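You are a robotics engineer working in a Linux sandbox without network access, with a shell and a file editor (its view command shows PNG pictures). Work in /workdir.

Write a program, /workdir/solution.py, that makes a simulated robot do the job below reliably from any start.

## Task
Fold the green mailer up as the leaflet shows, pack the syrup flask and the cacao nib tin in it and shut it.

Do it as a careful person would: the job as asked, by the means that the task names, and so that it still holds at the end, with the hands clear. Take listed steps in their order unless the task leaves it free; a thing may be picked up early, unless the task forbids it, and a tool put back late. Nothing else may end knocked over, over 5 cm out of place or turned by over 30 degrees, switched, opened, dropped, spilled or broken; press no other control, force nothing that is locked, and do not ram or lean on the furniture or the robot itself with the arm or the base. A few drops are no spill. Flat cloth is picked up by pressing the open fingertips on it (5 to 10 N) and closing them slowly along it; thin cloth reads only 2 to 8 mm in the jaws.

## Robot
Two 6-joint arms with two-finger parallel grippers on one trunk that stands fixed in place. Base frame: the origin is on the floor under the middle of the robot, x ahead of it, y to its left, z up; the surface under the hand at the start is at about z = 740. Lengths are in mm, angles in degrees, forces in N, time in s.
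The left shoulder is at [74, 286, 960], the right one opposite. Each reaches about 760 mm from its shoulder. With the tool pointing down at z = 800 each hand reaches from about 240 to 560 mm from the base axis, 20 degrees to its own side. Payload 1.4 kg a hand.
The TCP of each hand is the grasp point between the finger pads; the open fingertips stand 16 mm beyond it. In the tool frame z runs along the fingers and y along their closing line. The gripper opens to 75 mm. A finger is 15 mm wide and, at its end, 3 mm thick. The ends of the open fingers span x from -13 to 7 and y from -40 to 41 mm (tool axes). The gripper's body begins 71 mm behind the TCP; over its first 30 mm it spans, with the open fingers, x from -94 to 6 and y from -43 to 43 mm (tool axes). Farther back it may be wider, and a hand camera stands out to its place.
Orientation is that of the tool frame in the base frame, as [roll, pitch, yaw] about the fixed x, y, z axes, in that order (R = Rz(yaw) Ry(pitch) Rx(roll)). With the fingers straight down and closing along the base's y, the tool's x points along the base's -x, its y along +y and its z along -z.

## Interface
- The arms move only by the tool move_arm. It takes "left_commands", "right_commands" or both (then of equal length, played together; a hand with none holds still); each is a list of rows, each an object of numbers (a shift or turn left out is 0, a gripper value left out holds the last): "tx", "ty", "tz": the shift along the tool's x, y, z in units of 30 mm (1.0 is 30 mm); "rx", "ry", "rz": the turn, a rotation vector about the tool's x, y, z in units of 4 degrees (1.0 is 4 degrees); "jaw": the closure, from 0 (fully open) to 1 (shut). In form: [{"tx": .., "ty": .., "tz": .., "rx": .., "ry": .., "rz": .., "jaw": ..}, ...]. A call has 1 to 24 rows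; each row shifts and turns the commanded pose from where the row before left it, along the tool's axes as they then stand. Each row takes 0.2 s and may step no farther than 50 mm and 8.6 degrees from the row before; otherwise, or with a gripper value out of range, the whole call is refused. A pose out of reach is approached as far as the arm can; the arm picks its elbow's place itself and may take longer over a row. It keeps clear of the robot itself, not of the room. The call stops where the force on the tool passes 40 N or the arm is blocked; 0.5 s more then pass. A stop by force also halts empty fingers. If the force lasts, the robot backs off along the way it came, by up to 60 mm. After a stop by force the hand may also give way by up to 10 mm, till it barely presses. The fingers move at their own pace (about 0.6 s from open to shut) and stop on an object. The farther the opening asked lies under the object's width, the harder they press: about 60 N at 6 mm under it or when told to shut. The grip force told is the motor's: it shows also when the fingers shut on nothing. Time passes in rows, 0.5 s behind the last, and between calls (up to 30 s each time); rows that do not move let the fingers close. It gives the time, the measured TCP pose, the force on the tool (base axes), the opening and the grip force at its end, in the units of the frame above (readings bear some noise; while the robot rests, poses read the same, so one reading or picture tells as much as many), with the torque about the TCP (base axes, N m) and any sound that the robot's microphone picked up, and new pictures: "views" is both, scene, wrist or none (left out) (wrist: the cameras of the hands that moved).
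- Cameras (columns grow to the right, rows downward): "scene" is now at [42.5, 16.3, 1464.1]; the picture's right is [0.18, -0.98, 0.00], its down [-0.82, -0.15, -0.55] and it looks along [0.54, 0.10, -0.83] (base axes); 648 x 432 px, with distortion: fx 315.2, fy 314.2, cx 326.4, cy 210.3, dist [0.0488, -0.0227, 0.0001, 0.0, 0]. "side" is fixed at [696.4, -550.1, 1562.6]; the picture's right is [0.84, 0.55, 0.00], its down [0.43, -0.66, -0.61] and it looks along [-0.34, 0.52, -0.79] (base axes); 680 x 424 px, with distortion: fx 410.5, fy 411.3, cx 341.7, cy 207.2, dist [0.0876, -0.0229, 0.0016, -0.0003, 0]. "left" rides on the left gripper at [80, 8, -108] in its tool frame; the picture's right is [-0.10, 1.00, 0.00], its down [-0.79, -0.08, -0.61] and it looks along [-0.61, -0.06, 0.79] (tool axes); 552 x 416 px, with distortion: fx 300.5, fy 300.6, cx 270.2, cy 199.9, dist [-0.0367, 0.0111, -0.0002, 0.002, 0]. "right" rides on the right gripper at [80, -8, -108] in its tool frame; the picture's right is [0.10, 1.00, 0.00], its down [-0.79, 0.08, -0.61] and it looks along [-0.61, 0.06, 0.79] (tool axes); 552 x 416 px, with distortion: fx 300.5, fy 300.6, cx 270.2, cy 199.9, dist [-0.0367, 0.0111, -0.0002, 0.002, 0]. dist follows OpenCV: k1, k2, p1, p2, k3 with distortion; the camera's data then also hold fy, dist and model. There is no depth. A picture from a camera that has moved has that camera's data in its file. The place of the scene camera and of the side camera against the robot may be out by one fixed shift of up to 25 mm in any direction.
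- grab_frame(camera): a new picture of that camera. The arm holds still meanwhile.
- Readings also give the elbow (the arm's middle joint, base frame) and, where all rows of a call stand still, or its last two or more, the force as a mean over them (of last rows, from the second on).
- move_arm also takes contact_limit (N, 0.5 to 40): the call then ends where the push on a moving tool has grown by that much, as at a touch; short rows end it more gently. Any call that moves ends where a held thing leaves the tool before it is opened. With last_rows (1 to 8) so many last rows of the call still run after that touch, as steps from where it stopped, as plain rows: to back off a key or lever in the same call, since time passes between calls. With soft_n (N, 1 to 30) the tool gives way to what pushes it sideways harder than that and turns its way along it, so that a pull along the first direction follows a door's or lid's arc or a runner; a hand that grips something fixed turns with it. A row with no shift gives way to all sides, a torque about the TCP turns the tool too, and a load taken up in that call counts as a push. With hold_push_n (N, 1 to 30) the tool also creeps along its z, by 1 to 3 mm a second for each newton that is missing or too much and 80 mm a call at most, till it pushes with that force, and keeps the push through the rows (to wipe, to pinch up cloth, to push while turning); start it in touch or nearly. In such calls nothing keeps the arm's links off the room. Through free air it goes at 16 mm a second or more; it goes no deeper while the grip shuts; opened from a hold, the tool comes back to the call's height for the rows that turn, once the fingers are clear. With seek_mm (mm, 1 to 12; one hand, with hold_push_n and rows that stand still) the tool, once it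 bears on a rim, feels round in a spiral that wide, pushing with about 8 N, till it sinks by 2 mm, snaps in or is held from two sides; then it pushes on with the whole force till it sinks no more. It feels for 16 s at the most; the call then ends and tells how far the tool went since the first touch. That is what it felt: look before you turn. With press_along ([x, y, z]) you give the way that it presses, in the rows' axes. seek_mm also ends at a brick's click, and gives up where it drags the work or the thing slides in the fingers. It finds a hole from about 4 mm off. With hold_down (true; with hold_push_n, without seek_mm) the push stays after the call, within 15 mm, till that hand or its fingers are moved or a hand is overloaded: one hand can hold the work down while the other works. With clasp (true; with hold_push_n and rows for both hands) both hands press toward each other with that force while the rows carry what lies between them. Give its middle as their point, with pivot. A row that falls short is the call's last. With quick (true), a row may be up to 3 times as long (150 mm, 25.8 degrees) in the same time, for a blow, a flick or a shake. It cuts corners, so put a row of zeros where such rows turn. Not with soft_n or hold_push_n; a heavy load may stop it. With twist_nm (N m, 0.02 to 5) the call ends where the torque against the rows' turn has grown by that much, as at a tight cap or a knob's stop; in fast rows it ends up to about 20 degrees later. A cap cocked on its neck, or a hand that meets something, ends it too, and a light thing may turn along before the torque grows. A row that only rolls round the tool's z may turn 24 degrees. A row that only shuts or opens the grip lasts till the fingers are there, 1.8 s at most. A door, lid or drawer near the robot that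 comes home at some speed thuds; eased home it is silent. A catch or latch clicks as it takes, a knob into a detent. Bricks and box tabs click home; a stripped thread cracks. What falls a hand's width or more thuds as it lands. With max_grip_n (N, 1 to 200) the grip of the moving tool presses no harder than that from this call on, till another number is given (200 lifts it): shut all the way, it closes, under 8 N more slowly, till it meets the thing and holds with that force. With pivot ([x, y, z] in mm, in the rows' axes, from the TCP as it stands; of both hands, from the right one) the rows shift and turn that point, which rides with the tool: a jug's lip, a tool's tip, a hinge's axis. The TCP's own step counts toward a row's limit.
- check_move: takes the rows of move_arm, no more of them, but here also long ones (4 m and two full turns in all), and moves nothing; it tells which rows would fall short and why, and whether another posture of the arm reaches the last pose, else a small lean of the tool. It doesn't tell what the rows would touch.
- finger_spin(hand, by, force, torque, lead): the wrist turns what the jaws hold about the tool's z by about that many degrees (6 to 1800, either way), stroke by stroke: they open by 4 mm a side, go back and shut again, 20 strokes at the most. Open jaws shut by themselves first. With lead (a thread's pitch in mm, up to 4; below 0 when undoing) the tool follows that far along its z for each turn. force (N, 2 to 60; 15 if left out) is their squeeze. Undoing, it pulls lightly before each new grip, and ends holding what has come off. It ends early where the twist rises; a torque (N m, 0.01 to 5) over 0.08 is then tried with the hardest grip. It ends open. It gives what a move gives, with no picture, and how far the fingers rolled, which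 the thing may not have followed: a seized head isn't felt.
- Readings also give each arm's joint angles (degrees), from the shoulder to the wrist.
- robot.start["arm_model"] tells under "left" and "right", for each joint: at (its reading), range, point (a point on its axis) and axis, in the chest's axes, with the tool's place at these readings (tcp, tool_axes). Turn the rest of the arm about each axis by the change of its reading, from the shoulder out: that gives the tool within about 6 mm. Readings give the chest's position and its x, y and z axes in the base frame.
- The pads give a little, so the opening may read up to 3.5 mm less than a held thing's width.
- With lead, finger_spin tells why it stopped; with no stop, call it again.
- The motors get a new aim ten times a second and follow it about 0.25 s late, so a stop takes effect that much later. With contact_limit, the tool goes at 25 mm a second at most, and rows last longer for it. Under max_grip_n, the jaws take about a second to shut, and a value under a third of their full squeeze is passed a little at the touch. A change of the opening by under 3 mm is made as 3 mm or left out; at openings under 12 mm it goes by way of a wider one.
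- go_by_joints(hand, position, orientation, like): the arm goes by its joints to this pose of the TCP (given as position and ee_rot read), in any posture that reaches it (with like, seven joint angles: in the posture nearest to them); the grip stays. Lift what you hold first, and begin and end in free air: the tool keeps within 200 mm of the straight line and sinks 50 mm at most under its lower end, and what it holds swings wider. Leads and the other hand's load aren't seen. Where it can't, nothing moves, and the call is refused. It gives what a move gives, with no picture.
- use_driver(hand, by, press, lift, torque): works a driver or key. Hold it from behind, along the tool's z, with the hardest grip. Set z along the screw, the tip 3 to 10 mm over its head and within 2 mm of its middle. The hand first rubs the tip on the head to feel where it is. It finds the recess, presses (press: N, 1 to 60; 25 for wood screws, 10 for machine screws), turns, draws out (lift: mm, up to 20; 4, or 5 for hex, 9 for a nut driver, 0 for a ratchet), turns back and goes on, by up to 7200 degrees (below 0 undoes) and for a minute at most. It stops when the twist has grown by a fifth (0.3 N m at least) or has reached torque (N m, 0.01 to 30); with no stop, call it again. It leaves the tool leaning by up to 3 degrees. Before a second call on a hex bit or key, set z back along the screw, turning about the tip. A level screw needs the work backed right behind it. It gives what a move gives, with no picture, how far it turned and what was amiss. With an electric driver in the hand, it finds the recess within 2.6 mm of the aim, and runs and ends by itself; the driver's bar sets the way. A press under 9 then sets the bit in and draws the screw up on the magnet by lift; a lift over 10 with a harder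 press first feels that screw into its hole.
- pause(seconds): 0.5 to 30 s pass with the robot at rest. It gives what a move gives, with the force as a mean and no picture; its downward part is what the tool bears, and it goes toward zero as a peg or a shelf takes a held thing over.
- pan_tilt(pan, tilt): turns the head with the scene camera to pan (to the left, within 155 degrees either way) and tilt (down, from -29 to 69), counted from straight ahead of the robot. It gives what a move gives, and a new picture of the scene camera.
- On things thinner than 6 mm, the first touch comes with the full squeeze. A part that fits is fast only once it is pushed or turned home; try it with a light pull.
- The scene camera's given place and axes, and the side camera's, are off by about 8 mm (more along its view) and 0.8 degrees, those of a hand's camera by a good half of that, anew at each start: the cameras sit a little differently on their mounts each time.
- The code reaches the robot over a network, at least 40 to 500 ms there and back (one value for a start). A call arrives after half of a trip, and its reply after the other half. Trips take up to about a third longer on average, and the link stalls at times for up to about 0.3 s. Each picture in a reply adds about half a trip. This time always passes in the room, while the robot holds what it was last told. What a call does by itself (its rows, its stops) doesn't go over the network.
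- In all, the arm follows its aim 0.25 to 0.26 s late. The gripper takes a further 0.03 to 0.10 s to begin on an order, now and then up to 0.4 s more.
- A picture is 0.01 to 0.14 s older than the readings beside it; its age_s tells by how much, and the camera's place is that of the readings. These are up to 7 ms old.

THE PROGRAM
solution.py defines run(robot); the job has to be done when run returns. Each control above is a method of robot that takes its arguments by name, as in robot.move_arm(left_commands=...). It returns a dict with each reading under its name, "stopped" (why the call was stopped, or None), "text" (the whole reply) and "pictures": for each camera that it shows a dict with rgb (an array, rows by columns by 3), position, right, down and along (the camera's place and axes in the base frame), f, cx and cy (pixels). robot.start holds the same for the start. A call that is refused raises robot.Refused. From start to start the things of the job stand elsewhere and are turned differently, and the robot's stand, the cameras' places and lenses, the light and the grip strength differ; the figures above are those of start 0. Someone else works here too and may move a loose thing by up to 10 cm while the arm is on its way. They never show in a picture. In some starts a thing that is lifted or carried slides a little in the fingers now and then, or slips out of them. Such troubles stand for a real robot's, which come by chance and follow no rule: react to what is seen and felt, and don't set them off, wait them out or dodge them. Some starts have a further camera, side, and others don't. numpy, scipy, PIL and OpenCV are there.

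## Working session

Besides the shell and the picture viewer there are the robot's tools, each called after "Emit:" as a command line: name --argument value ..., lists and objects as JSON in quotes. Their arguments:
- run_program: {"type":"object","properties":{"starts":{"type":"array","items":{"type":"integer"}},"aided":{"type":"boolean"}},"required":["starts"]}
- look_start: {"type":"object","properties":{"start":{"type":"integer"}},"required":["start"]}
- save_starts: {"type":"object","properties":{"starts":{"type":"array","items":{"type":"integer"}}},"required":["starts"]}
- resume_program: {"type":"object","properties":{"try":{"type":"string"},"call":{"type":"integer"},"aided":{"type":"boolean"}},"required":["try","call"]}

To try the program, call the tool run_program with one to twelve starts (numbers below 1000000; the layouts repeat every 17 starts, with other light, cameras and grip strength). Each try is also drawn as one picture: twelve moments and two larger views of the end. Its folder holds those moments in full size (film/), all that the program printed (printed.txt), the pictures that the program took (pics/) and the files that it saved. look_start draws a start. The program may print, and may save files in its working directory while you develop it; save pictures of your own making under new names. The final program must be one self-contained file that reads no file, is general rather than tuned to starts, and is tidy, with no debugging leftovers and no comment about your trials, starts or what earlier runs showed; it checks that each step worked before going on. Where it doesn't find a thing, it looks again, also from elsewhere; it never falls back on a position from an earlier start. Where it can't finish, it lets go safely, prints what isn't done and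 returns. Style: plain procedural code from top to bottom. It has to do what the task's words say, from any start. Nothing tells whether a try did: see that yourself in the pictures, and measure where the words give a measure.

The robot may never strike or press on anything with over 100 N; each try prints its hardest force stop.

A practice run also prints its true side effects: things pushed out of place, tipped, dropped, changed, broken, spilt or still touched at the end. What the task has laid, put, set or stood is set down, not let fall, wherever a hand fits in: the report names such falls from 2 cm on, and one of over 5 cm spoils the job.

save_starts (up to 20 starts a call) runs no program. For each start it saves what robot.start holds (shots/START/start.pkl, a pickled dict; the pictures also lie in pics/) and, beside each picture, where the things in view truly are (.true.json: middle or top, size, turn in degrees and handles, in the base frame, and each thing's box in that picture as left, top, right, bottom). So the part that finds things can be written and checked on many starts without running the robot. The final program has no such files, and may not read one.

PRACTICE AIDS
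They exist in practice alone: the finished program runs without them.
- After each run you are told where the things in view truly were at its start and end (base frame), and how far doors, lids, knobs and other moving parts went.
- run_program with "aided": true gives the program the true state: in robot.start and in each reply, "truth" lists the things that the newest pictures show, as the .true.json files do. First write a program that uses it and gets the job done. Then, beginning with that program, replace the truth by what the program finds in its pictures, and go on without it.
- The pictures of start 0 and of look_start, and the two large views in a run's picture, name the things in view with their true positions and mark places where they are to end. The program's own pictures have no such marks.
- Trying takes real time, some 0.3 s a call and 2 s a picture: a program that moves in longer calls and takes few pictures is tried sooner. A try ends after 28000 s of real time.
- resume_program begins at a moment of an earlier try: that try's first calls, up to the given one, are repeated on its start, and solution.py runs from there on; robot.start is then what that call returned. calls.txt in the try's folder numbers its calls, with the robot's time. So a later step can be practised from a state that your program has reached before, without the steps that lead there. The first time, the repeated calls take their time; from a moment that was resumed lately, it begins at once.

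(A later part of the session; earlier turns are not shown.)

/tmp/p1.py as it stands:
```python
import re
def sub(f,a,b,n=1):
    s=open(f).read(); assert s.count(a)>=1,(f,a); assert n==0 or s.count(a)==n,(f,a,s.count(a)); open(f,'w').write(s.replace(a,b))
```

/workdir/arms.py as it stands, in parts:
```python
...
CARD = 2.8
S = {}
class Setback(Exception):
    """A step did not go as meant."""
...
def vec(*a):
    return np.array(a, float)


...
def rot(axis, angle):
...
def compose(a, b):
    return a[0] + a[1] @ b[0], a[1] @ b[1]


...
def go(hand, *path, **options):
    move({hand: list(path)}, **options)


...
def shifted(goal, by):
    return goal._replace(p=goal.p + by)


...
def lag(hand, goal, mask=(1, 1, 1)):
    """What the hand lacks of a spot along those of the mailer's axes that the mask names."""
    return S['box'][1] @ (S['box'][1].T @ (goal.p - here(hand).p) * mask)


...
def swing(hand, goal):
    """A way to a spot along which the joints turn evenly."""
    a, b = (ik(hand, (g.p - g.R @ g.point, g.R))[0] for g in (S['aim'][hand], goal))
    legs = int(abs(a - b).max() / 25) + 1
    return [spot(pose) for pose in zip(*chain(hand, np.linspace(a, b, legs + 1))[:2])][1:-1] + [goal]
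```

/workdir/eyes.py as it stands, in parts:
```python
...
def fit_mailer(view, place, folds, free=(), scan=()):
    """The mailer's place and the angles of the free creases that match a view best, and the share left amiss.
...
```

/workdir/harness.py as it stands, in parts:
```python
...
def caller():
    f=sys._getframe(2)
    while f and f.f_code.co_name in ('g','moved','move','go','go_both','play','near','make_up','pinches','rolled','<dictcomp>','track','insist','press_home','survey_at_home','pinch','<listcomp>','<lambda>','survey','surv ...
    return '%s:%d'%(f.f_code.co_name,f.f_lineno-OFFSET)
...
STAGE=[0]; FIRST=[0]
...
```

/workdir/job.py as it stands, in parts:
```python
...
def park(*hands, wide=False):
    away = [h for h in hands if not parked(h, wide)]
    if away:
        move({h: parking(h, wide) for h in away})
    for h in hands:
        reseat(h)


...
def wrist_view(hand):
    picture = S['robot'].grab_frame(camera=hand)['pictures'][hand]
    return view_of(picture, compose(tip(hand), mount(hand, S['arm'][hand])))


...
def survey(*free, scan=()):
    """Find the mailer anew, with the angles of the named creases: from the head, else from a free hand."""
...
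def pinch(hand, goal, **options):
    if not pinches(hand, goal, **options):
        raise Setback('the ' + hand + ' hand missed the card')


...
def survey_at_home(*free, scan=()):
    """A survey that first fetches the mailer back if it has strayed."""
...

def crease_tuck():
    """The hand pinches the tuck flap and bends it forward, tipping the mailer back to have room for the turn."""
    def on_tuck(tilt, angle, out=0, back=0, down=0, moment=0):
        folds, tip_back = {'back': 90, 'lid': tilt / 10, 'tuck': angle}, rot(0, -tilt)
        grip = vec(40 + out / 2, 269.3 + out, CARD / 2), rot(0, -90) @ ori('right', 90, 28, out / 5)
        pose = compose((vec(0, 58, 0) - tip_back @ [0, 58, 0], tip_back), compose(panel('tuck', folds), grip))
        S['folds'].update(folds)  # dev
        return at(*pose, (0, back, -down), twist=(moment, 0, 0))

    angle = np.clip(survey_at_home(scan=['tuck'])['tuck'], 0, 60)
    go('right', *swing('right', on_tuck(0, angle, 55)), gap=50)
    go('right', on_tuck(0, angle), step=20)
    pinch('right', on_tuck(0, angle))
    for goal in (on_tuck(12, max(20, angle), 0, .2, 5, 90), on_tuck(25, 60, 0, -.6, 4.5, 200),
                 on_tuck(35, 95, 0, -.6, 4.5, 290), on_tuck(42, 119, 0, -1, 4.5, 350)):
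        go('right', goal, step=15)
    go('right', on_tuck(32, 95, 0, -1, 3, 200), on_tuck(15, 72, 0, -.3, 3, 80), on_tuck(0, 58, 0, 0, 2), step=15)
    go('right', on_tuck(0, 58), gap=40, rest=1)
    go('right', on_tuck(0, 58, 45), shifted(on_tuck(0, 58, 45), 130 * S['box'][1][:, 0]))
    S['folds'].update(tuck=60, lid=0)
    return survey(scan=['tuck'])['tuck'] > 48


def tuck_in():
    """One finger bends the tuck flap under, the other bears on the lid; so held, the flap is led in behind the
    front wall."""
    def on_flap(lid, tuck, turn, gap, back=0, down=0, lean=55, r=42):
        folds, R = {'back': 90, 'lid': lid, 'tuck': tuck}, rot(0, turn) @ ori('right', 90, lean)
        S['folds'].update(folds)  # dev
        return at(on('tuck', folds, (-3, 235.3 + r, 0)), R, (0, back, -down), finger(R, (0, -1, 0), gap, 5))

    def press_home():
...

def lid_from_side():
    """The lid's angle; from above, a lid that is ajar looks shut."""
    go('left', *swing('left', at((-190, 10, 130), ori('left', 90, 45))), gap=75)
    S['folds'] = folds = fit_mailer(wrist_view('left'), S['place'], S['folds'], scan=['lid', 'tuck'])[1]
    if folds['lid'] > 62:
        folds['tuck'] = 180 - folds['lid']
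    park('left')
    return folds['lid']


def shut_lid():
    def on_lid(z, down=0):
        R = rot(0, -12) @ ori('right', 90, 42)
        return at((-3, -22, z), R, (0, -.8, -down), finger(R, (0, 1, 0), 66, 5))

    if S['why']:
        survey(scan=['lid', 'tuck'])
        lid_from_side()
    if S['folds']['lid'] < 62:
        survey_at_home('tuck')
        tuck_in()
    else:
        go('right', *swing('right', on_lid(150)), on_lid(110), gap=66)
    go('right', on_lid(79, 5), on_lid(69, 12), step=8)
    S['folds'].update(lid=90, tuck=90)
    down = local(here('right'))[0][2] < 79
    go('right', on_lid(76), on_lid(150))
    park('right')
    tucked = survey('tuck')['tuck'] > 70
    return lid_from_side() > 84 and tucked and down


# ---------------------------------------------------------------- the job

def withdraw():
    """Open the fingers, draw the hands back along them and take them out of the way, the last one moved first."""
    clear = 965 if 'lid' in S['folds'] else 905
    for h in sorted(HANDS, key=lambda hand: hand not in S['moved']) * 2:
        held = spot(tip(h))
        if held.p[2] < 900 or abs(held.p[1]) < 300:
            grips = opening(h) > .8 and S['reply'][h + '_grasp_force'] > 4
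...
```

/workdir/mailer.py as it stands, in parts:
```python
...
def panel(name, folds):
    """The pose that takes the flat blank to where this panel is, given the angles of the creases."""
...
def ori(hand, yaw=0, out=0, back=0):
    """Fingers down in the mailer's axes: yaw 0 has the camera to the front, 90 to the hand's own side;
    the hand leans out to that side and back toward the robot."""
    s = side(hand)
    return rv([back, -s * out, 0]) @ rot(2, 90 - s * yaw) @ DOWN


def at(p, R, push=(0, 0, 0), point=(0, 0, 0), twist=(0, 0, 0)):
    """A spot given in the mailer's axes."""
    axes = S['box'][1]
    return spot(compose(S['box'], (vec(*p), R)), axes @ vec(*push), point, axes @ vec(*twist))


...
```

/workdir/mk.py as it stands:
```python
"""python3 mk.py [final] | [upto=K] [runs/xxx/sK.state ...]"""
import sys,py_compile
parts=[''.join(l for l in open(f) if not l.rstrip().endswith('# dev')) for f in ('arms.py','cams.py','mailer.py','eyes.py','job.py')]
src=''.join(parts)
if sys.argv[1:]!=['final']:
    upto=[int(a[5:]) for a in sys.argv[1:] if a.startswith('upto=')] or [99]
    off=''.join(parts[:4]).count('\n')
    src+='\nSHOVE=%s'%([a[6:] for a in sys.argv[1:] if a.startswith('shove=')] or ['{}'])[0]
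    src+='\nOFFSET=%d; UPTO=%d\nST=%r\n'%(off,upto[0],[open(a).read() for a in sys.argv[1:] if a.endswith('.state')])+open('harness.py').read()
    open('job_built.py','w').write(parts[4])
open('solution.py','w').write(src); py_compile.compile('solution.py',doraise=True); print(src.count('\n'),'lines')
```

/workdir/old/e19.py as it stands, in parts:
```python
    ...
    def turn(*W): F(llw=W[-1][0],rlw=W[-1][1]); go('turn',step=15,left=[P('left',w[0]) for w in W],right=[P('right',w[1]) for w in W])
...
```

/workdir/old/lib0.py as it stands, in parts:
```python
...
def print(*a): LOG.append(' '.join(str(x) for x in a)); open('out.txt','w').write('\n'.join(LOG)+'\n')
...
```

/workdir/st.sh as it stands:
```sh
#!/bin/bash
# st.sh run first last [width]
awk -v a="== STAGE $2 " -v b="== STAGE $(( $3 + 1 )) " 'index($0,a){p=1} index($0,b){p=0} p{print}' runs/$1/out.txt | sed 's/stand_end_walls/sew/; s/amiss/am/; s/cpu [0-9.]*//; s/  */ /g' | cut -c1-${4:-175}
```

```bash
cd /workdir; ./st.sh 053_start151 13 13 230 | head -30
```

```text
== STAGE 13 crease_tuck call 324 t 641.6 real 2907
325 SURVEY crease_tuck:805 (393 -2 -87) true (400 6 741 -86 0) am 0.00 tuck -2/0 | 
326 t646 crease_tuck:806 r(69 61 267) lag(-1 -4 2) F(2 -2 -2) o50 | 
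327 t648 crease_tuck:807 r(41 62 217) lag(-1 -5 -3) F(3 -4 -2) o50 | 
328 t649 crease_tuck:808 r(40 61 219) lag(0 -5 -5) F(1 -2 0) o2 | box=(401 6 741 -86 0) syrup=(406 -4 754 -88 0) cacao=(400 1 775 91 0)
329 t650 crease_tuck:811 r(41 77 207) lag(-1 9 3) F(1 -2 2) o9 | box=(401 6 744 -86 2) syrup=(407 -4 756 -88 2) cacao=(402 1 777 91 2) lid=-3 tuck=4
330 t652 crease_tuck:811 r(42 98 179) lag(-2 9 14) F(-2 2 4) o2 | box=(405 5 754 -86 13) syrup=(414 -4 765 -88 13) cacao=(416 1 786 92 13) lid=1 tuck=47
331 t653 crease_tuck:811 r(41 128 169) lag(-1 -4 -2) F(0 1 5) o2 | box=(410 6 766 -86 26) syrup=(442 -3 764 -86 26) cacao=(451 3 783 94 26) lid=5 tuck=85
332 t654 crease_tuck:811 r(39 141 159) lag(1 -4 -13) F(3 -4 12) o2 | box=(437 9 782 -85 47) syrup=(467 0 769 -85 47) cacao=(482 7 783 95 47) front=91 lid=38 tuck=92
333 t657 crease_tuck:812 r(47 21 177) lag(-7 6 21) F(-1 1 -1) o2 | box=(403 2 742 -86 0) syrup=(433 -7 754 -86 0) cacao=(432 -1 775 94 0) lid=16 tuck=39
334 t658 crease_tuck:813 r(42 27 193) lag(-2 1 5) F(0 1 0) o40 | box=(402 2 741 -86 0) syrup=(432 -7 754 -86 0)
335 t660 crease_tuck:814 r(192 -12 222) lag(1 1 0) F(-1 -1 0) o40 | cacao=(431 -2 775 94 0)
337 SURVEY crease_tuck:816 (393 -2 -87) true (402 2 741 -86 0) am 0.20 tuck 60/38 | 
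 WITHDRAW the mailer is not seen as expected
339 
340 t665 withdraw:897 r(191 -12 221) lag(0 0 1) F(0 0 0) o40 | 
341 t666 withdraw:898 r(191 -12 221) lag(0 0 1) F(0 1 -1) o40 | 
342 t668 withdraw:899 r(220 -38 252) lag(1 1 6) F(-1 0 -2) o40 | 
343 t668 withdraw:900 r(220 -38 252) lag(1 1 6) F(-1 0 -2) o40 | 
344 t673 withdraw:902 r(331 -117 193) lag(2 -2 2) F(-1 -2 -1) o40 | 
347 t679 view_from:41 l(-119 -113 209) lag(2 5 1) F(-1 0 -1) o54 | 
349 t682 park:21 l(-509 -141 209) lag(0 3 1) F(1 -1 -2) o54 | 
350 t687 view_from:41 r(106 -118 204) lag(-3 0 6) F(1 -1 0) o40 | 
352 t690 park:21 r(487 -188 207) lag(3 1 3) F(-2 -2 -2) o40 | 
352 SURVEY crease_tuck:805 (393 -2 -87) true (402 2 741 -86 0) am 0.44 tuck 60/38 | 
 WITHDRAW the mailer is not seen as expected
354 
355 t695 withdraw:902 r(332 -118 194) lag(1 -1 1) F(1 1 1) o40 | 
356 t697 withdraw:902 l(-345 -89 193) lag(-1 3 2) F(0 1 1) o54 | 
359 t703 view_from:41 l(-119 -110 207) lag(2 2 3) F(-2 -2 -1) o54 | 
```

```bash
cd /workdir && grep -hE "^[0-9]+ t[0-9]+ (fold_back_wall|fold_front_wall|crease_wings|crease_tuck|lift_blank|pack|fetch_mailer|close_left_wall)" runs/052_start190/out.txt | cut -c1-150 | awk '{print $3}' | sort | uniq -c | tr '\n' ' '; echo; python3 - <<'E'
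import re,glob,collections
for run in ('049','050','051','052'):
    T=collections.defaultdict(list)
    for f in sorted(glob.glob('runs/%s_start*/out.txt'%run)):
        for l in open(f):
            m=re.match(r'\d+ t\d+ (\w+:\d+) ',l)
            if m and m[1].split(':')[0] in ('fold_back_wall','fold_front_wall','crease_wings','crease_tuck','lift_blank','pack','fetch_mailer','close_left_wall'):
                for h,o in re.findall(r'([lr])\([^)]*\) lag\([^)]*\) F\([^)]*\) o(\d+)',l): T[m[1],h].append((int(o),f[14:-8],l.split()[0]))
    import numpy as np
    for k,v in T.items():
        med=np.median([o for o,*_ in v])
        odd=[x for x in v if abs(x[0]-med)>1.5]
        if odd and (med<12 or 48<med<55) and len(odd)<len(v)/3: print(run,k,med,odd[:6])
E
```

```text
      1 close_left_wall:650       1 close_left_wall:651       1 close_left_wall:652       1 close_left_wall:657       1 close_left_wall:660       1 close_left_wall:661       1 crease_tuck:806       1 crease_tuck:807       1 crease_tuck:808       1 crease_tuck:809       1 crease_tuck:811       1 crease_tuck:812       1 crease_tuck:813       1 crease_wings:751       1 crease_wings:752       1 crease_wings:753       3 crease_wings:759       1 crease_wings:760       1 crease_wings:761       1 fold_back_wall:294       1 fold_back_wall:296       1 fold_back_wall:297       1 fold_back_wall:298       1 fold_front_wall:313       1 fold_front_wall:314       1 fold_front_wall:316       1 fold_front_wall:319       1 fold_front_wall:320       1 fold_front_wall:323       1 fold_front_wall:324       1 lift_blank:247       1 lift_blank:248       1 lift_blank:252       1 lift_blank:253       1 lift_blank:259       1 lift_blank:260       1 lift_blank:264       1 lift_blank:265       2 pack:719       3 pack:720       2 pack:722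       3 pack:723       2 pack:724       2 pack:733       2 pack:734 
049 ('crease_wings:698', 'l') 50.0 [(52, '111', '265')]
049 ('crease_wings:698', 'r') 50.0 [(52, '121', '307'), (52, '129', '281')]
049 ('crease_wings:699', 'l') 50.0 [(52, '111', '266')]
049 ('crease_wings:699', 'r') 50.0 [(52, '121', '308'), (52, '129', '282')]
050 ('lift_blank:264', 'l') 2.0 [(33, '143', '64'), (33, '144', '70'), (33, '144', '72'), (33, '148', '64'), (33, '149', '64')]
050 ('crease_wings:734', 'l') 50.0 [(52, '137', '282'), (52, '140', '264')]
050 ('crease_wings:734', 'r') 51.0 [(49, '140', '264')]
050 ('crease_wings:735', 'l') 50.0 [(52, '137', '283'), (52, '140', '265')]
050 ('crease_wings:735', 'r') 51.0 [(49, '140', '265')]
051 ('lift_blank:264', 'l') 2.0 [(33, '149', '64'), (34, '173', '57'), (34, '173', '59')]
051 ('fold_front_wall:309', 'l') 2.0 [(0, '151', '73')]
051 ('crease_wings:741', 'l') 50.0 [(52, '149', '247'), (52, '172', '252')]
051 ('crease_wings:741', 'r') 50.0 [(52, '176', '238')]
051 ('crease_wings:742', 'l') 50.0 [(52, '149', '248'), (52, '172', '253')]
051 ('crease_wings:742', 'r') 50.0 [(52, '176', '239')]
052 ('crease_wings:751', 'l') 50.0 [(52, '187', '289')]
052 ('crease_wings:751', 'r') 50.0 [(52, '179', '258'), (52, '180', '296')]
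052 ('crease_wings:752', 'l') 50.0 [(52, '187', '290')]
052 ('crease_wings:752', 'r') 50.0 [(52, '179', '259'), (52, '180', '297')]
```

```bash
cd /workdir && for s in 151 190; do ./st.sh 052_start$s 3 3 200 | grep -E "lift_blank|take_front|fold_back|fold_front" | cut -c1-190; done; ./st.sh 051_start151 3 3 200 | grep -E "lift_blank|take_front|fold_back|fold_front" | head -20| cut -c1-190
```

```text
52 t114 lift_blank:247 l(-1 2 43) lag(1 -2 -3) F(0 1 1) o66 | 
53 t115 lift_blank:248 l(-2 0 7) lag(2 0 -2) F(1 -1 15) o66 | box=(367 7 741 -85 0)
60 t129 lift_blank:252 r(200 10 27) lag(0 0 4) F(0 -1 -2) o40 | Rlin=5 Rtop=5 Rwal=11
61 t130 lift_blank:253 r(198 10 32) lag(3 0 -1) F(-3 1 0) o2 | Rlin=8 Rtop=8
62 t134 lift_blank:259 l(-94 -107 330) lag(0 0 3) F(-1 0 -2) o75 | box=(368 7 742 -85 0)
63 t137 lift_blank:260 r(168 -38 218) lag(0 1 5) F(0 0 -1) o2 | box=(354 34 946 -94 47) Rlin=-2 Rtop=-2 back=3 Rwal=3
64 t139 take_front_wall:276 l(-77 -27 245) lag(2 0 -4) F(0 1 0) o75 | 
65 t141 take_front_wall:277 l(-78 -25 243) lag(4 5 4) F(-2 -1 0) o33 | box=(360 34 951 -96 47) front=-10
66 t142 take_front_wall:279 l(-76 -27 239) lag(1 0 2) F(0 0 0) o75 | box=(355 34 947 -94 47) front=0
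67 t143 take_front_wall:276 l(-76 -29 245) lag(0 0 -1) F(-1 0 0) o75 | box=(355 35 947 -94 47)
68 t145 take_front_wall:277 l(-77 -24 248) lag(2 1 1) F(-1 0 -1) o2 | box=(365 34 955 -99 47) back=1 Rwal=6
69 t147 lift_blank:264 r(168 -37 219) lag(-1 -1 3) F(1 1 0) o40 | Rwal=4
70 t151 lift_blank:265 r(374 -99 199) lag(1 0 1) F(0 0 -1) o40 | 
71 t154 fold_back_wall:294 l(-21 -4 52) lag(-3 1 3) F(0 0 1) o2 | box=(380 -12 844 -44 67) front=3 back=45 lid=13
72 t158 fold_back_wall:296 l(-29 -1 3) lag(4 -1 -3) F(-1 -3 14) o2 | box=(421 37 780 -42 138) Lwal=-2 front=-4 back=137 lid=1
73 t162 fold_back_wall:297 l(-24 -4 4) lag(0 2 -4) F(-3 -2 2) o2 | box=(370 -19 788 -43 55) Lwal=0 front=0 back=56 Rwal=2
74 t163 fold_back_wall:298 l(-24 -5 2) lag(0 2 -2) F(0 0 0) o10 | box=(372 -17 788 -44 55)
75 t166 fold_front_wall:313 l(28 -61 118) lag(2 0 3) F(2 0 0) o10 | box=(371 -16 788 -45 55)
76 t167 fold_front_wall:314 l(28 -61 118) lag(2 0 3) F(1 1 0) o2 | box=(370 -16 788 -43 53) front=2 back=54
77 t170 fold_front_wall:316 l(-13 -32 -1) lag(-12 18 3) F(3 -1 6) o2 | box=(398 32 742 -43 0) front=89
78 t172 fold_front_wall:319 l(-24 -26 0) lag(-1 11 1) F(1 -4 7) o2 | box=(406 45 741 -43 0) Lfe=-2 front=137 Rfe=-3
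79 t176 fold_front_wall:320 l(-38 -37 -1) lag(1 6 2) F(3 1 3) o2 | box=(384 6 742 -88 0) front=82 Rfe=-1
80 t177 fold_front_wall:323 l(-35 -31 1) lag(-1 0 0) F(0 1 -1) o75 | box=(384 6 741 -88 0) front=69
81 t178 fold_front_wall:324 l(-38 -32 68) lag(1 1 3) F(0 0 0) o75 | 
44 t104 lift_blank:247 l(1 1 44) lag(-1 -1 -4) F(0 1 0) o66 | 
45 t106 lift_blank:248 l(-2 2 9) lag(2 -2 -4) F(0 -2 15) o66 | box=(369 13 741 -82 0)
52 t120 lift_blank:252 r(202 10 24) lag(-2 0 7) F(0 1 -1) o40 | Rwal=10 Rtop=5 Rlin=5
53 t122 lift_blank:253 r(199 10 31) lag(2 0 0) F(-3 0 1) o2 | box=(370 13 741 -82 0) Rwal=8 Rtop=9 Rlin=10
54 t126 lift_blank:259 l(-92 -109 331) lag(0 -2 1) F(2 -1 2) o75 | box=(370 13 742 -82 0)
55 t129 lift_blank:260 r(172 -66 216) lag(1 3 5) F(2 2 -2) o2 | box=(337 33 947 -94 47) back=3 Rwal=1 Rtop=-2 Rlin=-2
56 t131 take_front_wall:276 l(-67 -32 245) lag(0 0 -4) F(0 -1 2) o75 | box=(340 33 945 -94 48)
57 t133 take_front_wall:277 l(-66 -27 248) lag(1 1 -1) F(-2 0 1) o34 | box=(346 32 949 -98 47) front=-6 Rwal=9
58 t134 take_front_wall:279 l(-65 -31 242) lag(-1 -1 -1) F(1 0 1) o75 | box=(342 32 943 -95 47) front=-1 Rwal=2
59 t135 take_front_wall:276 l(-67 -34 245) lag(-1 0 -2) F(0 0 0) o75 | 
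60 t137 take_front_wall:277 l(-67 -29 249) lag(2 1 1) F(-1 -1 0) o33 | box=(349 32 950 -98 47) front=-8 Rwal=5
61 t138 take_front_wall:279 l(-67 -32 242) lag(0 -2 1) F(1 0 0) o75 | box=(346 32 947 -96 47) front=0 Rwal=2
62 t139 take_front_wall:276 l(-68 -36 247) lag(0 -1 -1) F(0 0 0) o75 | 
63 t142 take_front_wall:277 l(-69 -34 248) lag(3 4 4) F(-1 0 -1) o33 | box=(348 32 951 -97 47) front=-9
64 t143 take_front_wall:279 l(-68 -35 245) lag(0 -1 1) F(0 0 1) o75 | box=(344 32 947 -95 47) front=0
65 t144 take_front_wall:276 l(-69 -39 249) lag(0 1 -1) F(-1 0 0) o75 | 
66 t146 take_front_wall:277 l(-69 -33 254) lag(2 0 1) F(0 1 -1) o2 | box=(353 32 956 -100 47) back=1 Rwal=6 Rtop=0 Rlin=0
67 t147 lift_blank:264 r(173 -65 217) lag(1 1 5) F(0 0 0) o40 | box=(352 32 956 -100 47) Rwal=2
68 t151 lift_blank:265 r(376 -142 199) lag(0 1 1) F(1 1 1) o40 | 
69 t155 fold_back_wall:294 l(-12 -12 52) lag(-2 0 3) F(0 0 0) o3 | box=(372 -13 843 -44 67) back=45 front=3 lid=13
70 t158 fold_back_wall:296 l(-20 -8 -2) lag(6 -4 2) F(-5 -5 11) o3 | box=(413 31 781 -43 138) Lwal=-2 back=137 front=-4 lid=1
71 t162 fold_back_wall:297 l(-9 -12 6) lag(-4 1 -6) F(2 1 2) o2 | box=(361 -23 789 -44 56) Lwal=0 back=56 front=1 Rwal=0
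72 t163 fold_back_wall:298 l(-12 -11 4) lag(-2 0 -4) F(-4 -1 1) o10 | box=(363 -22 788 -44 55)
73 t166 fold_front_wall:313 l(35 -74 118) lag(0 -1 3) F(2 0 1) o10 | box=(362 -20 788 -45 55) back=54
74 t167 fold_front_wall:314 l(35 -74 119) lag(1 -1 2) F(0 1 0) o2 | box=(361 -20 788 -44 54)
75 t170 fold_front_wall:316 l(-5 -38 -1) lag(-11 14 2) F(3 -1 8) o2 | box=(393 29 742 -44 0) front=88
76 t172 fold_front_wall:319 l(-16 -32 -3) lag(1 8 5) F(0 -4 7) o2 | box=(401 41 741 -44 0) Lfe=-2 front=137 Rfe=-2
77 t176 fold_front_wall:320 l(-29 -46 0) lag(1 7 2) F(1 -2 6) o2 | box=(375 3 742 -89 0) front=82
78 t177 fold_front_wall:323 l(-29 -42 -1) lag(1 3 2) F(0 -1 -1) o75 | box=(375 3 741 -89 0) front=69
79 t178 fold_front_wall:324 l(-28 -40 68) lag(0 2 3) F(-1 0 -1) o75 | 
52 t114 lift_blank:247 l(-1 1 42) lag(1 -1 -2) F(0 0 1) o66 | 
53 t116 lift_blank:248 l(0 1 7) lag(0 -1 -2) F(0 1 16) o66 | box=(367 8 741 -85 0)
60 t129 lift_blank:252 r(201 10 28) lag(0 0 4) F(1 2 -3) o40 | Rlin=5 Rtop=6 Rwal=11
61 t131 lift_blank:253 r(199 11 32) lag(2 -1 -1) F(-2 -1 0) o2 | box=(367 7 741 -85 0) Rlin=8 Rtop=8
62 t134 lift_blank:259 l(-93 -107 330) lag(-1 0 3) F(1 1 1) o75 | box=(367 7 742 -85 0)
63 t138 lift_blank:260 r(169 -37 218) lag(0 -1 4) F(1 1 -1) o2 | box=(361 35 945 -96 47) Rlin=-1 Rtop=-1 back=3 Rwal=3
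64 t139 lift_blank:263 l(-76 -31 249) lag(1 0 -4) F(0 -1 1) o75 | box=(361 35 946 -96 47)
65 t141 lift_blank:264 l(-77 -27 249) lag(3 2 2) F(-2 1 0) o2 | box=(367 35 951 -100 47) back=1 Rwal=7
66 t143 lift_blank:269 r(169 -37 218) lag(0 -2 3) F(0 -1 0) o40 | Rwal=4
67 t147 lift_blank:270 r(376 -100 201) lag(0 -1 -1) F(0 1 1) o40 | 
68 t150 fold_back_wall:289 l(-21 -1 53) lag(-3 -2 2) F(-1 -1 2) o2 | box=(396 5 850 -44 43) front=26 back=17 lid=12
69 t154 fold_back_wall:291 l(-52 3 -31) lag(28 -6 31) F(1 -5 10) o2 | box=(476 115 763 -41 22) syrup=(515 386 751 -9 0) Lwal=2 front=103 back=22 lid=0 Rwal=2
70 t157 fold_back_wall:292 l(-22 -12 -8) lag(-2 9 8) F(-4 -1 0) o2 | box=(384 -4 794 -46 26) front=32 back=19
71 t158 fold_back_wall:293 l(-24 -6 -3) lag(1 4 3) F(0 0 -1) o10 | box=(395 9 762 -48 21) Lwal=0 front=43 back=21
72 t161 fold_front_wall:308 l(29 -63 117) lag(1 2 4) F(-1 0 0) o10 | box=(394 8 759 -48 18) back=18
73 t163 fold_front_wall:309 l(29 -63 118) lag(2 2 3) F(0 0 0) o0 | 
```

```bash
cd /workdir && python3 - <<'E'
import re,glob
for f in sorted(glob.glob('runs/05[012]_start*/out.txt')):
    out=''; st=None; cur={}
    for l in open(f):
        m=re.match(r'== STAGE (\d+)',l)
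        if m: st=int(m[1]); out+=' |' if st in(10,11) else ''
        for n,v in re.findall(r'(syrup|cacao)=\(([^)]*)\)',l): cur[n]=list(map(int,v.split()))
        m=re.match(r'\d+ t\d+ pack:\d+ [lr]\((-?\d+) (-?\d+) (-?\d+)\).* o(\d+)',l)
        if m and st in(10,11) and 45<int(m[4])<58:
            c=cur['syrup' if st==10 else 'cacao']; out+=' %d/%d'%(c[2]-740-int(m[3]),c[4])+('' if 51<=int(m[4])<=52 else '(o%s)'%m[4])
    if out.strip(): print(f[5:8],f[14:-8],out)
E
```

```text
050 102  | 3/1 4/7 4/8 5/9 2/8 2/8 | 0/1 -2/7 -2/8 -2/8 -2/7
050 129  | 3/1 5/8 5/8 3/8 4/8 4/8 4/7 | 2/1 1/7 0/8 0/8 0/7
050 137  | 3/1 4/4 4/7 3/8 4/8 4/8 3/7 | 5/0 3/8 5/8 3/8 2/8 3/7
050 140  | 3/1 3/7 1/7 -1/7 0/7 0/7 0/6 | 0/1 -5/9 -8/9 -8/9 -9/9 -8/7
050 142  | 3/1 2/7 1/8 0/8 1/8 0/8 | 2/0 3/9 4/9 2/9 1/8
050 143  | 3/1 1/7 1/8 0/8 1/8 -1/7 | 2/1 0/7 1/8 0/8 0/8 -1/7
050 144  | 2/1 3/7 3/8 4/9 2/9 2/9 2/8 | 1/1 2/9 2/9 1/9 1/9 0/8
050 148  | 3/1 1/8 4/8 1/8 1/8 2/8 | 1/1 0/8 0/8 -2/8 -1/8 -2/8
050 149  | 3/1 2/7 1/8 2/9 0/9 2/9 1/8 | 2/1 2/8 1/8 0/8 0/8
050 150  | 3/1 5/8 6/9 2/9 2/9 2/9 0/9 1/8 | 3/0 3/8 2/8 2/8 2/8 2/7
050 152  | 2/1 3/7 3/8 1/8 2/8 3/7 | -1/1 0/7 0/7 1/7 1/7 1/6
051 149  | 2/1 1/7 1/8 1/8 -1/8 -1/8 -1/8 -1/7 | 2/1 0/7 -2/7 -2/8 -2/8 -2/7
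051 171  | 3/1 2/6 2/7 1/7 0/7 0/7 1/7 | 2/1 2/7 3/8 3/8 2/7
051 172  | 2/1 4/7 3/8 1/8 2/7 1/8 1/7 | -1/1 0/6 0/7 0/8 -1/8 0/8 0/7
051 173  | 1/1 1/7 1/7 1/7 1/7 1/7 | 3/1 3/7 4/7 5/8 3/8 4/7
051 174  | 3/1 4/7 3/7 1/8 2/7 1/8 2/7 | 2/1 -1/7 -1/8 -5/8 -6/8
051 175  | 3/1 4/7 5/8 2/8 2/7 | 3/1 3/8 4/8 4/8 5/9 2/8
051 176  | 0/1 -1/7 -1/8 -2/8 -3/7 | 1/1 2/9 1/9 0/9 0/8
051 181  | 3/1 1/8 1/8 -1/8 -1/8 -1/7 | 2/1 3/7 3/8 2/8 3/8 2/7
051 184  | 3/1 3/8 2/9 2/9 2/9 1/8 | 2/0 3/8 2/8 2/8 3/8 2/7
051 186  | 4/1 4/7 5/8 2/7 3/7 3/7 | 0/0 1/7 1/7 2/7 2/7 2/7
052 102  | 3/1 5/7 5/8 4/9 1/8 1/8 | 2/1 -2/7 0/8 -1/8 -1/8 0/8 -2/7
052 151  | 3/1 5/7 2/7 3/8 3/7 4/8 4/7 | 2/1 6/8 6/8 3/9 1/8 4/7
052 177  | 2/1 0/7 1/8 -1/8 1/8 0/8 -2/7 | 3/1 1/7 2/8 0/8 2/8 2/8 1/7
052 178  | 2/1 3/7 3/8 4/8 2/8 3/8 2/7 | 2/1 2/8 0/9 0/9 1/8
052 179  | 1/1 0/7 0/8 -2/8 -1/7 | 2/0 4/8 4/8 2/8 1/8
052 180  | 3/1 4/8 4/8 2/8 3/8 3/7 | 1/1 -1/7 -2/8 -1/8 -2/8 -2/7
052 182  | -1/1 -2/8 -3/9 -3/9 -3/9 -3/8 | 2/1 1/7 1/8 0/8 0/8 -1/7
052 183  | 2/1 1/7 0/8 -1/8 -1/8 -1/8 -1/8 -2/8 | 2/1 2/8 2/8 2/8 1/7
052 186  | 2/1 3/7 5/8 2/8 3/8 3/7 | 1/1 2/7 3/7 4/7 4/7 4/6
052 187  | 3/1 5/7 5/8 5/8 2/8 3/8 1/8 | 2/1 0/7 0/8 -1/8 -1/7
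052 190  | 1/1 -1/7 0/8 0/8 0/8 | 2/1 3/6 3/7 3/8 1/8 0/8 1/7
```

```bash
cd /workdir && python3 - <<'E'
exec(open('/tmp/p1.py').read())
s=open('job.py').read()
a=s.index('def crease_tuck():'); b=s.index('def tuck_in():')
new='''def lid_from_side():
    """The lid's angle; from above, a lid that is ajar looks shut."""
    go('left', *swing('left', at((-190, 10, 130), ori('left', 90, 45))), gap=75)
    S['folds'] = folds = fit_mailer(wrist_view('left'), S['place'], S['folds'], scan=['lid', 'tuck'])[1]
    if folds['lid'] > 62:
        folds['tuck'] = 180 - folds['lid']
    park('left')
    return folds['lid']


def crease_tuck():
    """The hand pinches the tuck flap and bends it forward, tipping the mailer back to have room for the turn."""
    def on_tuck(tilt, angle, out=0, back=0, down=0, moment=0, lid=0):
        folds, tip_back = {'back': 90, 'lid': lid + tilt / 10, 'tuck': angle}, rot(0, -tilt)
        grip = vec(40 + out / 2, 269.3 + out, CARD / 2), rot(0, -90) @ ori('right', 90, 28, out / 5)
        pose = compose((vec(0, 58, 0) - tip_back @ [0, 58, 0], tip_back), compose(panel('tuck', folds), grip))
        S['folds'].update(folds)  # dev
        return at(*pose, (0, back, -down), twist=(moment, 0, 0))

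    def let_go(angle, lid):
        go('right', on_tuck(0, angle, lid=lid), gap=40, rest=1)
        away = on_tuck(0, angle, 45, lid=lid)
        go('right', away, shifted(away, 130 * S['box'][1][:, 0]))
        S['folds'].update(tuck=angle, lid=lid)

    if S['why']:
        survey(scan=['lid', 'tuck'])
        if lid_from_side() < 36 and S['folds']['tuck'] > 48:
            return True
    folds = survey_at_home()
    lid, angle = np.clip(folds.get('lid', 0), 0, 30), np.clip(folds.get('tuck', 0), 0, 60)
    go('right', *swing('right', on_tuck(0, angle, 55, lid=lid)), gap=50)
    go('right', on_tuck(0, angle, lid=lid), step=20)
    pinch('right', on_tuck(0, angle, lid=lid))
    go('right', on_tuck(12, max(20, angle), 0, .2, 5, 90), on_tuck(25, 60, 0, -.6, 4.5, 200), step=15)
    if lag('right', S['aim']['right'])[2] > 7 and S.get('check', 1):
        go('right', on_tuck(12, 35, 0, 0, 0, 90), on_tuck(0, 20), step=15)
        let_go(20, lid)
        raise Setback('the tuck flap has slid in the fingers')
    go('right', on_tuck(35, 95, 0, -.6, 4.5, 290), step=15)
    go('right', on_tuck(42, 119, 0, -1, 4.5, 350), step=15)
    go('right', on_tuck(32, 95, 0, -1, 3, 200), on_tuck(15, 72, 0, -.3, 3, 80), on_tuck(0, 58, 0, 0, 2, lid=lid),
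       step=15)
    let_go(58, lid)
    return survey(scan=['tuck'])['tuck'] > 48


'''
s=s[:a]+new+s[b:]
a=s.rindex('def lid_from_side():'); b=s.index('def shut_lid():')
s=s[:a]+s[b:]
open('job.py','w').write(s)
E
python3 mk.py runs/052_start151/s13.state
```

```text
1811 lines
```

Emit:
resume_program --try "052_start151" --call 324 --aided true

```text
start 151: the program ran to its end; ended at 699 s after 33 calls; force stops 0; side effects: none; picture: runs/054_start151/film.png
truly, at the start (base frame, mm): green mailer middle [365.0, 48.0, 741.0], turned -111.0 degrees; syrup flask middle [509.0, 366.0, 751.0], turned -3.0 degrees; green mailer inside top [369.0, 47.0, 743.0], turned -111.0 degrees; cacao nib tin middle [536.0, -238.0, 750.0], turned 80.0 degrees; green mailer right inner wall middle [293.0, -142.0, 741.0], turned to 0.0 degrees (shut 90.0, open 0.0); green mailer left inner wall middle [437.0, 238.0, 741.0], turned to 0.0 degrees (shut 90.0, open 0.0); green mailer right wall top middle [307.0, -107.0, 741.0], turned to 0.0 degrees (shut 90.0, open 0.0); green mailer left front ear middle [322.0, 187.0, 741.0], turned to -0.0 degrees (shut 90.0, open 0.0); green mailer left wall top middle [424.0, 203.0, 741.0], turned to 0.0 degrees (shut 90.0, open 0.0); green mailer right lid wing middle [496.0, -117.0, 741.0], turned to 0.0 degrees (shut 90.0, open 0.0); green mailer right back ear middle [408.0, -91.0, 741.0], turned to 0.0 degrees (shut 90.0, open 0.0); basil capsule middle [497.0, 895.0, 751.0], turned -90.0 degrees
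truly, at the end (base frame, mm): green mailer middle [384.0, 5.0, 741.0], turned -86.0 degrees; green mailer left wall top middle [378.0, 95.0, 810.0], turned to 91.2 degrees (shut 90.0, open 0.0); green mailer right wall top middle [389.0, -85.0, 810.0], turned to 90.7 degrees (shut 90.0, open 0.0); green mailer right front ear middle [357.0, -87.0, 775.0], turned to 89.5 degrees (shut 90.0, open 0.0); green mailer left outer wall middle [378.0, 98.0, 776.0], turned to 89.6 degrees (shut 90.0, open 0.0); green mailer right outer wall middle [389.0, -88.0, 776.0], turned to 89.6 degrees (shut 90.0, open 0.0); green mailer left inner wall middle [378.0, 91.0, 776.0], turned to 88.2 degrees (shut 90.0, open 0.0); green mailer left lid wing middle [380.0, 86.0, 783.0], turned to 92.2 degrees (shut 90.0, open 0.0); green mailer right inner wall middle [389.0, -81.0, 776.0], turned to 88.7 degrees (shut 90.0, open 0.0); green mailer right lid wing middle [390.0, -76.0, 783.0], turned to 92.5 degrees (shut 90.0, open 0.0); green mailer lid middle [384.0, 5.0, 808.0], turned to 91.3 degrees (shut 90.0, open 0.0); green mailer front wall middle [327.0, 1.0, 776.0], turned to 89.3 degrees (shut 90.0, open 0.0); green mailer tuck flap middle [330.0, 2.0, 775.0], turned to 88.3 degrees (shut 90.0, open 0.0); green mailer back wall middle [439.0, 8.0, 776.0], turned to 91.1 degrees (shut 90.0, open 0.0)
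truly, parts that move: green mailer right inner wall turns from 90 (shut) to 0 (open) degrees: 0 at the start, 0 to 88.7 on the way, 88.7 at the end; green mailer left inner wall turns from 90 (shut) to 0 (open) degrees: 0 at the start, 0 to 88.2 on the way, 88.2 at the end; green mailer right wall top turns from 90 (shut) to 0 (open) degrees: 0 at the start, 0 to 90.7 on the way, 90.7 at the end; green mailer left front ear turns from 90 (shut) to 0 (open) degrees: -0 at the start, -0 to 89.5 on the way, 89.5 at the end; green mailer left wall top turns from 90 (shut) to 0 (open) degrees: 0 at the start, 0 to 91.2 on the way, 91.2 at the end; green mailer right lid wing turns from 90 (shut) to 0 (open) degrees: 0 at the start, 0 to 92.7 on the way, 92.5 at the end; green mailer right back ear turns from 90 (shut) to 0 (open) degrees: 0 at the start, 0 to 0 on the way, 0 at the end; green mailer left lid wing turns from 90 (shut) to 0 (open) degrees: 92.4 at the start, 92.2 to 92.4 on the way, 92.2 at the end
The mailer is folded, packed and shut.
```

```bash
cd /workdir; ./st.sh 054_start151 13 14 200 | sed -E 's/(syrup|cacao)=\([^)]*\) ?//g' | head -70
```

```text
== STAGE 13 crease_tuck call 324 t 641.6 real 11
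325 SURVEY crease_tuck:825 (394 -2 -87) true (400 6 741 -86 0) am 0.00 | 
326 t646 crease_tuck:827 r(68 62 271) lag(-1 -6 -2) F(0 3 2) o50 | 
327 t648 crease_tuck:828 r(41 61 217) lag(-1 -5 -3) F(3 -4 -2) o50 | 
328 t649 crease_tuck:829 r(40 60 219) lag(0 -4 -5) F(1 -2 0) o2 | box=(401 6 741 -86 0) tuck=2
329 t652 crease_tuck:830 r(40 109 191) lag(0 -1 2) F(-2 3 4) o2 | box=(408 6 767 -86 27) lid=4 tuck=60
330 t653 crease_tuck:835 r(40 125 166) lag(0 -1 1) F(0 2 4) o2 | box=(413 7 775 -86 36) tuck=96
331 t654 crease_tuck:836 r(38 139 152) lag(2 -1 -7) F(3 -3 8) o2 | box=(425 9 776 -86 38) front=91 tuck=117
332 t657 crease_tuck:837 r(42 32 197) lag(-2 -4 1) F(0 1 2) o2 | box=(396 6 745 -86 3) lid=-2 tuck=64
333 t658 let_go:816 r(42 30 196) lag(-2 -2 2) F(-1 0 0) o40 | box=(396 6 741 -86 0) tuck=60
334 t660 let_go:818 r(192 -16 218) lag(1 5 4) F(-1 0 1) o40 | 
335 SURVEY crease_tuck:840 (390 -1 -88) true (396 6 741 -86 0) am 0.00 tuck 58/60 | 
== RESULT 13 crease_tuck True | box=(396 6 741 -86 0) Lfe=90 Llin=88 Rlin=89 Ltop=91 Rtop=91 Lwal=90 Lbe=90 front=91 back=89 Lwin=92 lid=-1 Rwal=90 Rfe=
== STAGE 14 shut_lid call 335 t 659.6 real 113
336 SURVEY shut_lid:889 (390 -1 -88) true (396 6 741 -86 0) am 0.02 tuck 58/60 | 
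337 t664 tuck_in:856 r(-2 15 217) lag(-1 0 5) F(0 -4 0) o68 | 
338 t666 tuck_in:858 r(-3 5 177) lag(0 -6 0) F(0 2 4) o68 | lid=10 tuck=95
339 t668 tuck_in:860 r(0 2 156) lag(-3 4 3) F(1 -2 4) o68 | lid=13 tuck=116
340 t669 tuck_in:863 r(-3 6 157) lag(0 -1 1) F(1 1 2) o46 | lid=8 tuck=124
341 t670 tuck_in:866 r(-3 -11 143) lag(0 1 1) F(0 -1 1) o46 | lid=19
342 t671 tuck_in:866 r(-4 -23 129) lag(1 0 0) F(-1 1 3) o46 | lid=30
343 t672 tuck_in:866 r(-4 -35 110) lag(1 0 0) F(0 3 4) o46 | lid=43
344 t674 tuck_in:866 r(-2 -39 95) lag(-1 -1 -1) F(2 -1 3) o44 | box=(397 7 741 -87 0) lid=49 tuck=127 !! stopped in row 2 (right hand): the held thing l
345 t676 tuck_in:866 r(-7 -44 95) lag(4 5 -1) F(0 1 4) o44 | box=(393 8 741 -86 0) lid=52
346 t677 tuck_in:866 r(-6 -50 76) lag(3 11 2) F(0 0 5) o44 | lid=67 tuck=123
347 t679 tuck_in:875 r(0 -28 77) lag(-6 19 15) F(-1 1 2) o54 | box=(385 5 741 -87 0) lid=84 tuck=95
348 t680 tuck_in:876 r(-1 -24 76) lag(-5 13 11) F(1 0 3) o66 | front=89 lid=86
349 t682 shut_lid:893 r(-6 -26 70) lag(3 4 -1) F(0 2 14) o66 | box=(384 5 741 -86 0) lid=91 tuck=88
350 t684 shut_lid:896 r(0 -34 140) lag(-3 12 10) F(0 0 -2) o66 | 
351 t688 park:21 r(333 -117 195) lag(1 2 0) F(0 2 0) o66 | 
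352 t688 RESEAT right (-3 2 -1) (-1 1 1) (0 0 -1) (0 0 0) None
353 SURVEY shut_lid:898 (375 -2 -88) true (384 5 741 -86 0) am 0.00 tuck 90/88 | 
354 t693 lid_from_side:799 l(-193 12 131) lag(3 -2 -1) F(0 -1 1) o75 | 
356 t698 park:21 l(-343 -74 195) lag(-2 1 0) F(-1 -1 0) o75 | 
357 t699 RESEAT left (-1 -2 0) (0 0 0) (-1 -1 0) (0 0 0) None
357 SIDE 92 true 91 88 place (373 -5 -89) am 0.03
== RESULT 14 shut_lid True | box=(384 5 741 -86 0) Lfe=90 Llin=88 Rlin=89 Ltop=91 Rtop=91 Lwal=90 Lbe=90 front=89 back=91 Lwin=92 lid=91 Rwal=90 Rfe=90 
== END t 698.6 real 299
```

```bash
cd /workdir && python3 - <<'E'
exec(open('/tmp/p1.py').read())
sub('mk.py',"+open('harness.py').read()\n","+open('harness.py').read()+''.join(open(a[5:]).read() for a in sys.argv[1:] if a.startswith('hook='))\n")
E
mkdir -p hooks; cat > hooks/slip13.py <<'E'
play__=play; SL=[0]
def play(spots,jaws,options):
    if caller().startswith('crease_tuck') and 'right' in spots and spots['right'][-1].push[2]<-4 and not SL[0]:
        SL[0]=1; jaws['right'][0]={'jaw':1-10/75}; jaws['right'][3]={'jaw':1.0}
    return play__(spots,jaws,options)
E
cat > hooks/nocheck.py <<'E'
S['check']=0
E
python3 mk.py runs/052_start151/s13.state hook=hooks/slip13.py hook=hooks/nocheck.py
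```

```text
1817 lines
```

Emit:
resume_program --try "052_start151" --call 324 --aided true

```text
start 151: the program ran to its end; ended at 696 s after 30 calls; force stops 0; side effects: none; picture: runs/055_start151/film.png
truly, at the start (base frame, mm): green mailer middle [365.0, 48.0, 741.0], turned -111.0 degrees; syrup flask middle [509.0, 366.0, 751.0], turned -3.0 degrees; green mailer inside top [369.0, 47.0, 743.0], turned -111.0 degrees; cacao nib tin middle [536.0, -238.0, 750.0], turned 80.0 degrees; green mailer right inner wall middle [293.0, -142.0, 741.0], turned to 0.0 degrees (shut 90.0, open 0.0); green mailer left inner wall middle [437.0, 238.0, 741.0], turned to 0.0 degrees (shut 90.0, open 0.0); green mailer right wall top middle [307.0, -107.0, 741.0], turned to 0.0 degrees (shut 90.0, open 0.0); green mailer left front ear middle [322.0, 187.0, 741.0], turned to -0.0 degrees (shut 90.0, open 0.0); green mailer left wall top middle [424.0, 203.0, 741.0], turned to 0.0 degrees (shut 90.0, open 0.0); green mailer right lid wing middle [496.0, -117.0, 741.0], turned to 0.0 degrees (shut 90.0, open 0.0); green mailer right back ear middle [408.0, -91.0, 741.0], turned to 0.0 degrees (shut 90.0, open 0.0); basil capsule middle [497.0, 895.0, 751.0], turned -90.0 degrees
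truly, at the end (base frame, mm): green mailer middle [385.0, 3.0, 741.0], turned -85.0 degrees; green mailer right wall top middle [392.0, -87.0, 810.0], turned to 90.7 degrees (shut 90.0, open 0.0); green mailer left wall top middle [377.0, 93.0, 810.0], turned to 91.2 degrees (shut 90.0, open 0.0); green mailer right front ear middle [361.0, -90.0, 775.0], turned to 89.5 degrees (shut 90.0, open 0.0); green mailer right outer wall middle [393.0, -91.0, 776.0], turned to 89.6 degrees (shut 90.0, open 0.0); green mailer right inner wall middle [392.0, -83.0, 776.0], turned to 88.7 degrees (shut 90.0, open 0.0); green mailer right lid wing middle [393.0, -79.0, 783.0], turned to 89.2 degrees (shut 90.0, open 0.0); green mailer left outer wall middle [377.0, 96.0, 776.0], turned to 89.6 degrees (shut 90.0, open 0.0); green mailer left inner wall middle [377.0, 89.0, 776.0], turned to 88.2 degrees (shut 90.0, open 0.0); green mailer left lid wing middle [379.0, 83.0, 783.0], turned to 92.3 degrees (shut 90.0, open 0.0); green mailer lid middle [385.0, 3.0, 808.0], turned to 91.3 degrees (shut 90.0, open 0.0); green mailer front wall middle [328.0, -2.0, 776.0], turned to 89.3 degrees (shut 90.0, open 0.0); green mailer tuck flap middle [331.0, -2.0, 775.0], turned to 88.3 degrees (shut 90.0, open 0.0); green mailer back wall middle [440.0, 7.0, 776.0], turned to 91.1 degrees (shut 90.0, open 0.0)
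truly, parts that move: green mailer right inner wall turns from 90 (shut) to 0 (open) degrees: 0 at the start, 0 to 88.7 on the way, 88.7 at the end; green mailer left inner wall turns from 90 (shut) to 0 (open) degrees: 0 at the start, 0 to 88.2 on the way, 88.2 at the end; green mailer right wall top turns from 90 (shut) to 0 (open) degrees: 0 at the start, 0 to 90.7 on the way, 90.7 at the end; green mailer left front ear turns from 90 (shut) to 0 (open) degrees: -0 at the start, -0 to 89.5 on the way, 89.5 at the end; green mailer left wall top turns from 90 (shut) to 0 (open) degrees: 0 at the start, 0 to 91.2 on the way, 91.2 at the end; green mailer right lid wing turns from 90 (shut) to 0 (open) degrees: 0 at the start, 0 to 92.7 on the way, 89.2 at the end; green mailer right back ear turns from 90 (shut) to 0 (open) degrees: 0 at the start, 0 to 0 on the way, 0 at the end; green mailer left lid wing turns from 90 (shut) to 0 (open) degrees: 92.4 at the start, 92.3 to 92.4 on the way, 92.3 at the end
The mailer is folded, packed and shut.
```

```bash
cd /workdir; ./st.sh 055_start151 13 14 200 | sed -E 's/(syrup|cacao)=\([^)]*\) ?//g' | grep -v "withdraw:" | head -70
```

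```text
== STAGE 13 crease_tuck call 324 t 641.6 real 13
325 SURVEY crease_tuck:825 (394 -2 -87) true (400 6 741 -86 0) am 0.00 | 
326 t646 crease_tuck:827 r(69 61 270) lag(-2 -5 0) F(0 1 1) o50 | 
327 t648 crease_tuck:828 r(40 62 216) lag(0 -5 -2) F(2 -2 -1) o50 | 
328 t649 crease_tuck:829 r(40 61 218) lag(0 -4 -4) F(1 -2 0) o2 | box=(400 6 742 -86 0) tuck=2
329 t652 crease_tuck:830 r(44 101 182) lag(-4 7 11) F(-2 1 4) o2 | box=(403 5 758 -85 17) tuck=52
330 t653 crease_tuck:835 r(41 127 167) lag(-1 -3 0) F(-1 1 5) o2 | box=(407 4 769 -84 29) lid=3 tuck=90
331 t654 crease_tuck:836 r(40 143 156) lag(0 -6 -10) F(1 0 5) o2 | box=(412 5 776 -84 38) lid=8 Rwin=88 tuck=114
332 t657 crease_tuck:837 r(47 25 185) lag(-7 2 13) F(0 2 1) o2 | box=(395 4 741 -85 0) lid=4 tuck=51
333 t658 let_go:816 r(44 27 190) lag(-4 1 8) F(0 0 0) o40 | box=(393 5 741 -85 0) lid=1
334 t660 let_go:818 r(191 -11 225) lag(2 0 -3) F(-1 0 1) o40 | 
335 SURVEY crease_tuck:840 (383 -2 -86) true (393 5 741 -85 0) am 0.00 tuck 56/52 | 
== RESULT 13 crease_tuck True | box=(393 5 741 -85 0) Lfe=90 Llin=88 Rlin=89 Ltop=91 Rtop=91 Lwal=90 Lbe=90 front=90 back=90 Lwin=92 lid=1 Rwal=90 Rfe=9
== STAGE 14 shut_lid call 335 t 660.0 real 127
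336 SURVEY shut_lid:889 (383 -3 -86) true (393 5 741 -85 0) am 0.03 tuck 56/52 | 
337 t665 tuck_in:856 r(-1 14 217) lag(-2 1 6) F(0 -1 0) o68 | 
338 t668 tuck_in:858 r(-2 4 173) lag(-1 -5 4) F(0 2 4) o68 | lid=12 tuck=97
339 t669 tuck_in:860 r(0 4 158) lag(-3 2 1) F(1 -2 4) o68 | tuck=113
340 t670 tuck_in:863 r(-2 6 157) lag(-1 -1 1) F(0 0 2) o46 | lid=10 tuck=121
341 t671 tuck_in:866 r(-3 -9 146) lag(0 -1 -2) F(0 3 2) o46 | lid=21
342 t672 tuck_in:866 r(-3 -25 127) lag(0 0 0) F(0 1 3) o46 | lid=33
343 t673 tuck_in:866 r(-3 -35 109) lag(0 1 1) F(0 3 4) o46 | lid=45
344 t674 tuck_in:866 r(-4 -40 95) lag(1 1 0) F(1 2 4) o46 | lid=55
345 t676 tuck_in:866 r(-4 -44 77) lag(1 2 2) F(0 3 2) o46 | lid=67 tuck=119
346 t678 tuck_in:875 r(0 -15 83) lag(-4 12 12) F(-1 2 2) o52 | box=(391 5 741 -85 0) lid=81 tuck=98
347 t679 tuck_in:876 r(2 -11 81) lag(-6 5 9) F(-1 2 2) o66 | box=(390 5 741 -85 0) lid=84 tuck=96
348 t681 shut_lid:893 r(-2 -19 71) lag(-1 -3 -2) F(0 3 14) o66 | box=(385 3 741 -85 0) lid=91 tuck=88
349 t683 shut_lid:896 r(0 -30 142) lag(-3 8 8) F(0 -1 -1) o66 | 
350 t687 park:21 r(328 -111 193) lag(2 -3 2) F(-1 -2 -2) o66 | 
351 SURVEY shut_lid:898 (376 -4 -87) true (385 3 741 -85 0) am 0.02 tuck 90/88 | 
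352 t691 lid_from_side:799 l(-192 9 131) lag(2 1 -1) F(-1 -1 0) o75 | 
354 t696 park:21 l(-350 -66 193) lag(1 1 2) F(0 0 0) o75 | 
354 SIDE 92 true 91 88 place (373 -7 -87) am 0.03
== RESULT 14 shut_lid True | box=(385 3 741 -85 0) Lfe=90 Llin=88 Rlin=89 Ltop=91 Rtop=91 Lwal=90 Lbe=90 front=89 back=91 Lwin=92 lid=91 Rwal=90 Rfe=90 
== END t 695.9 real 301
```

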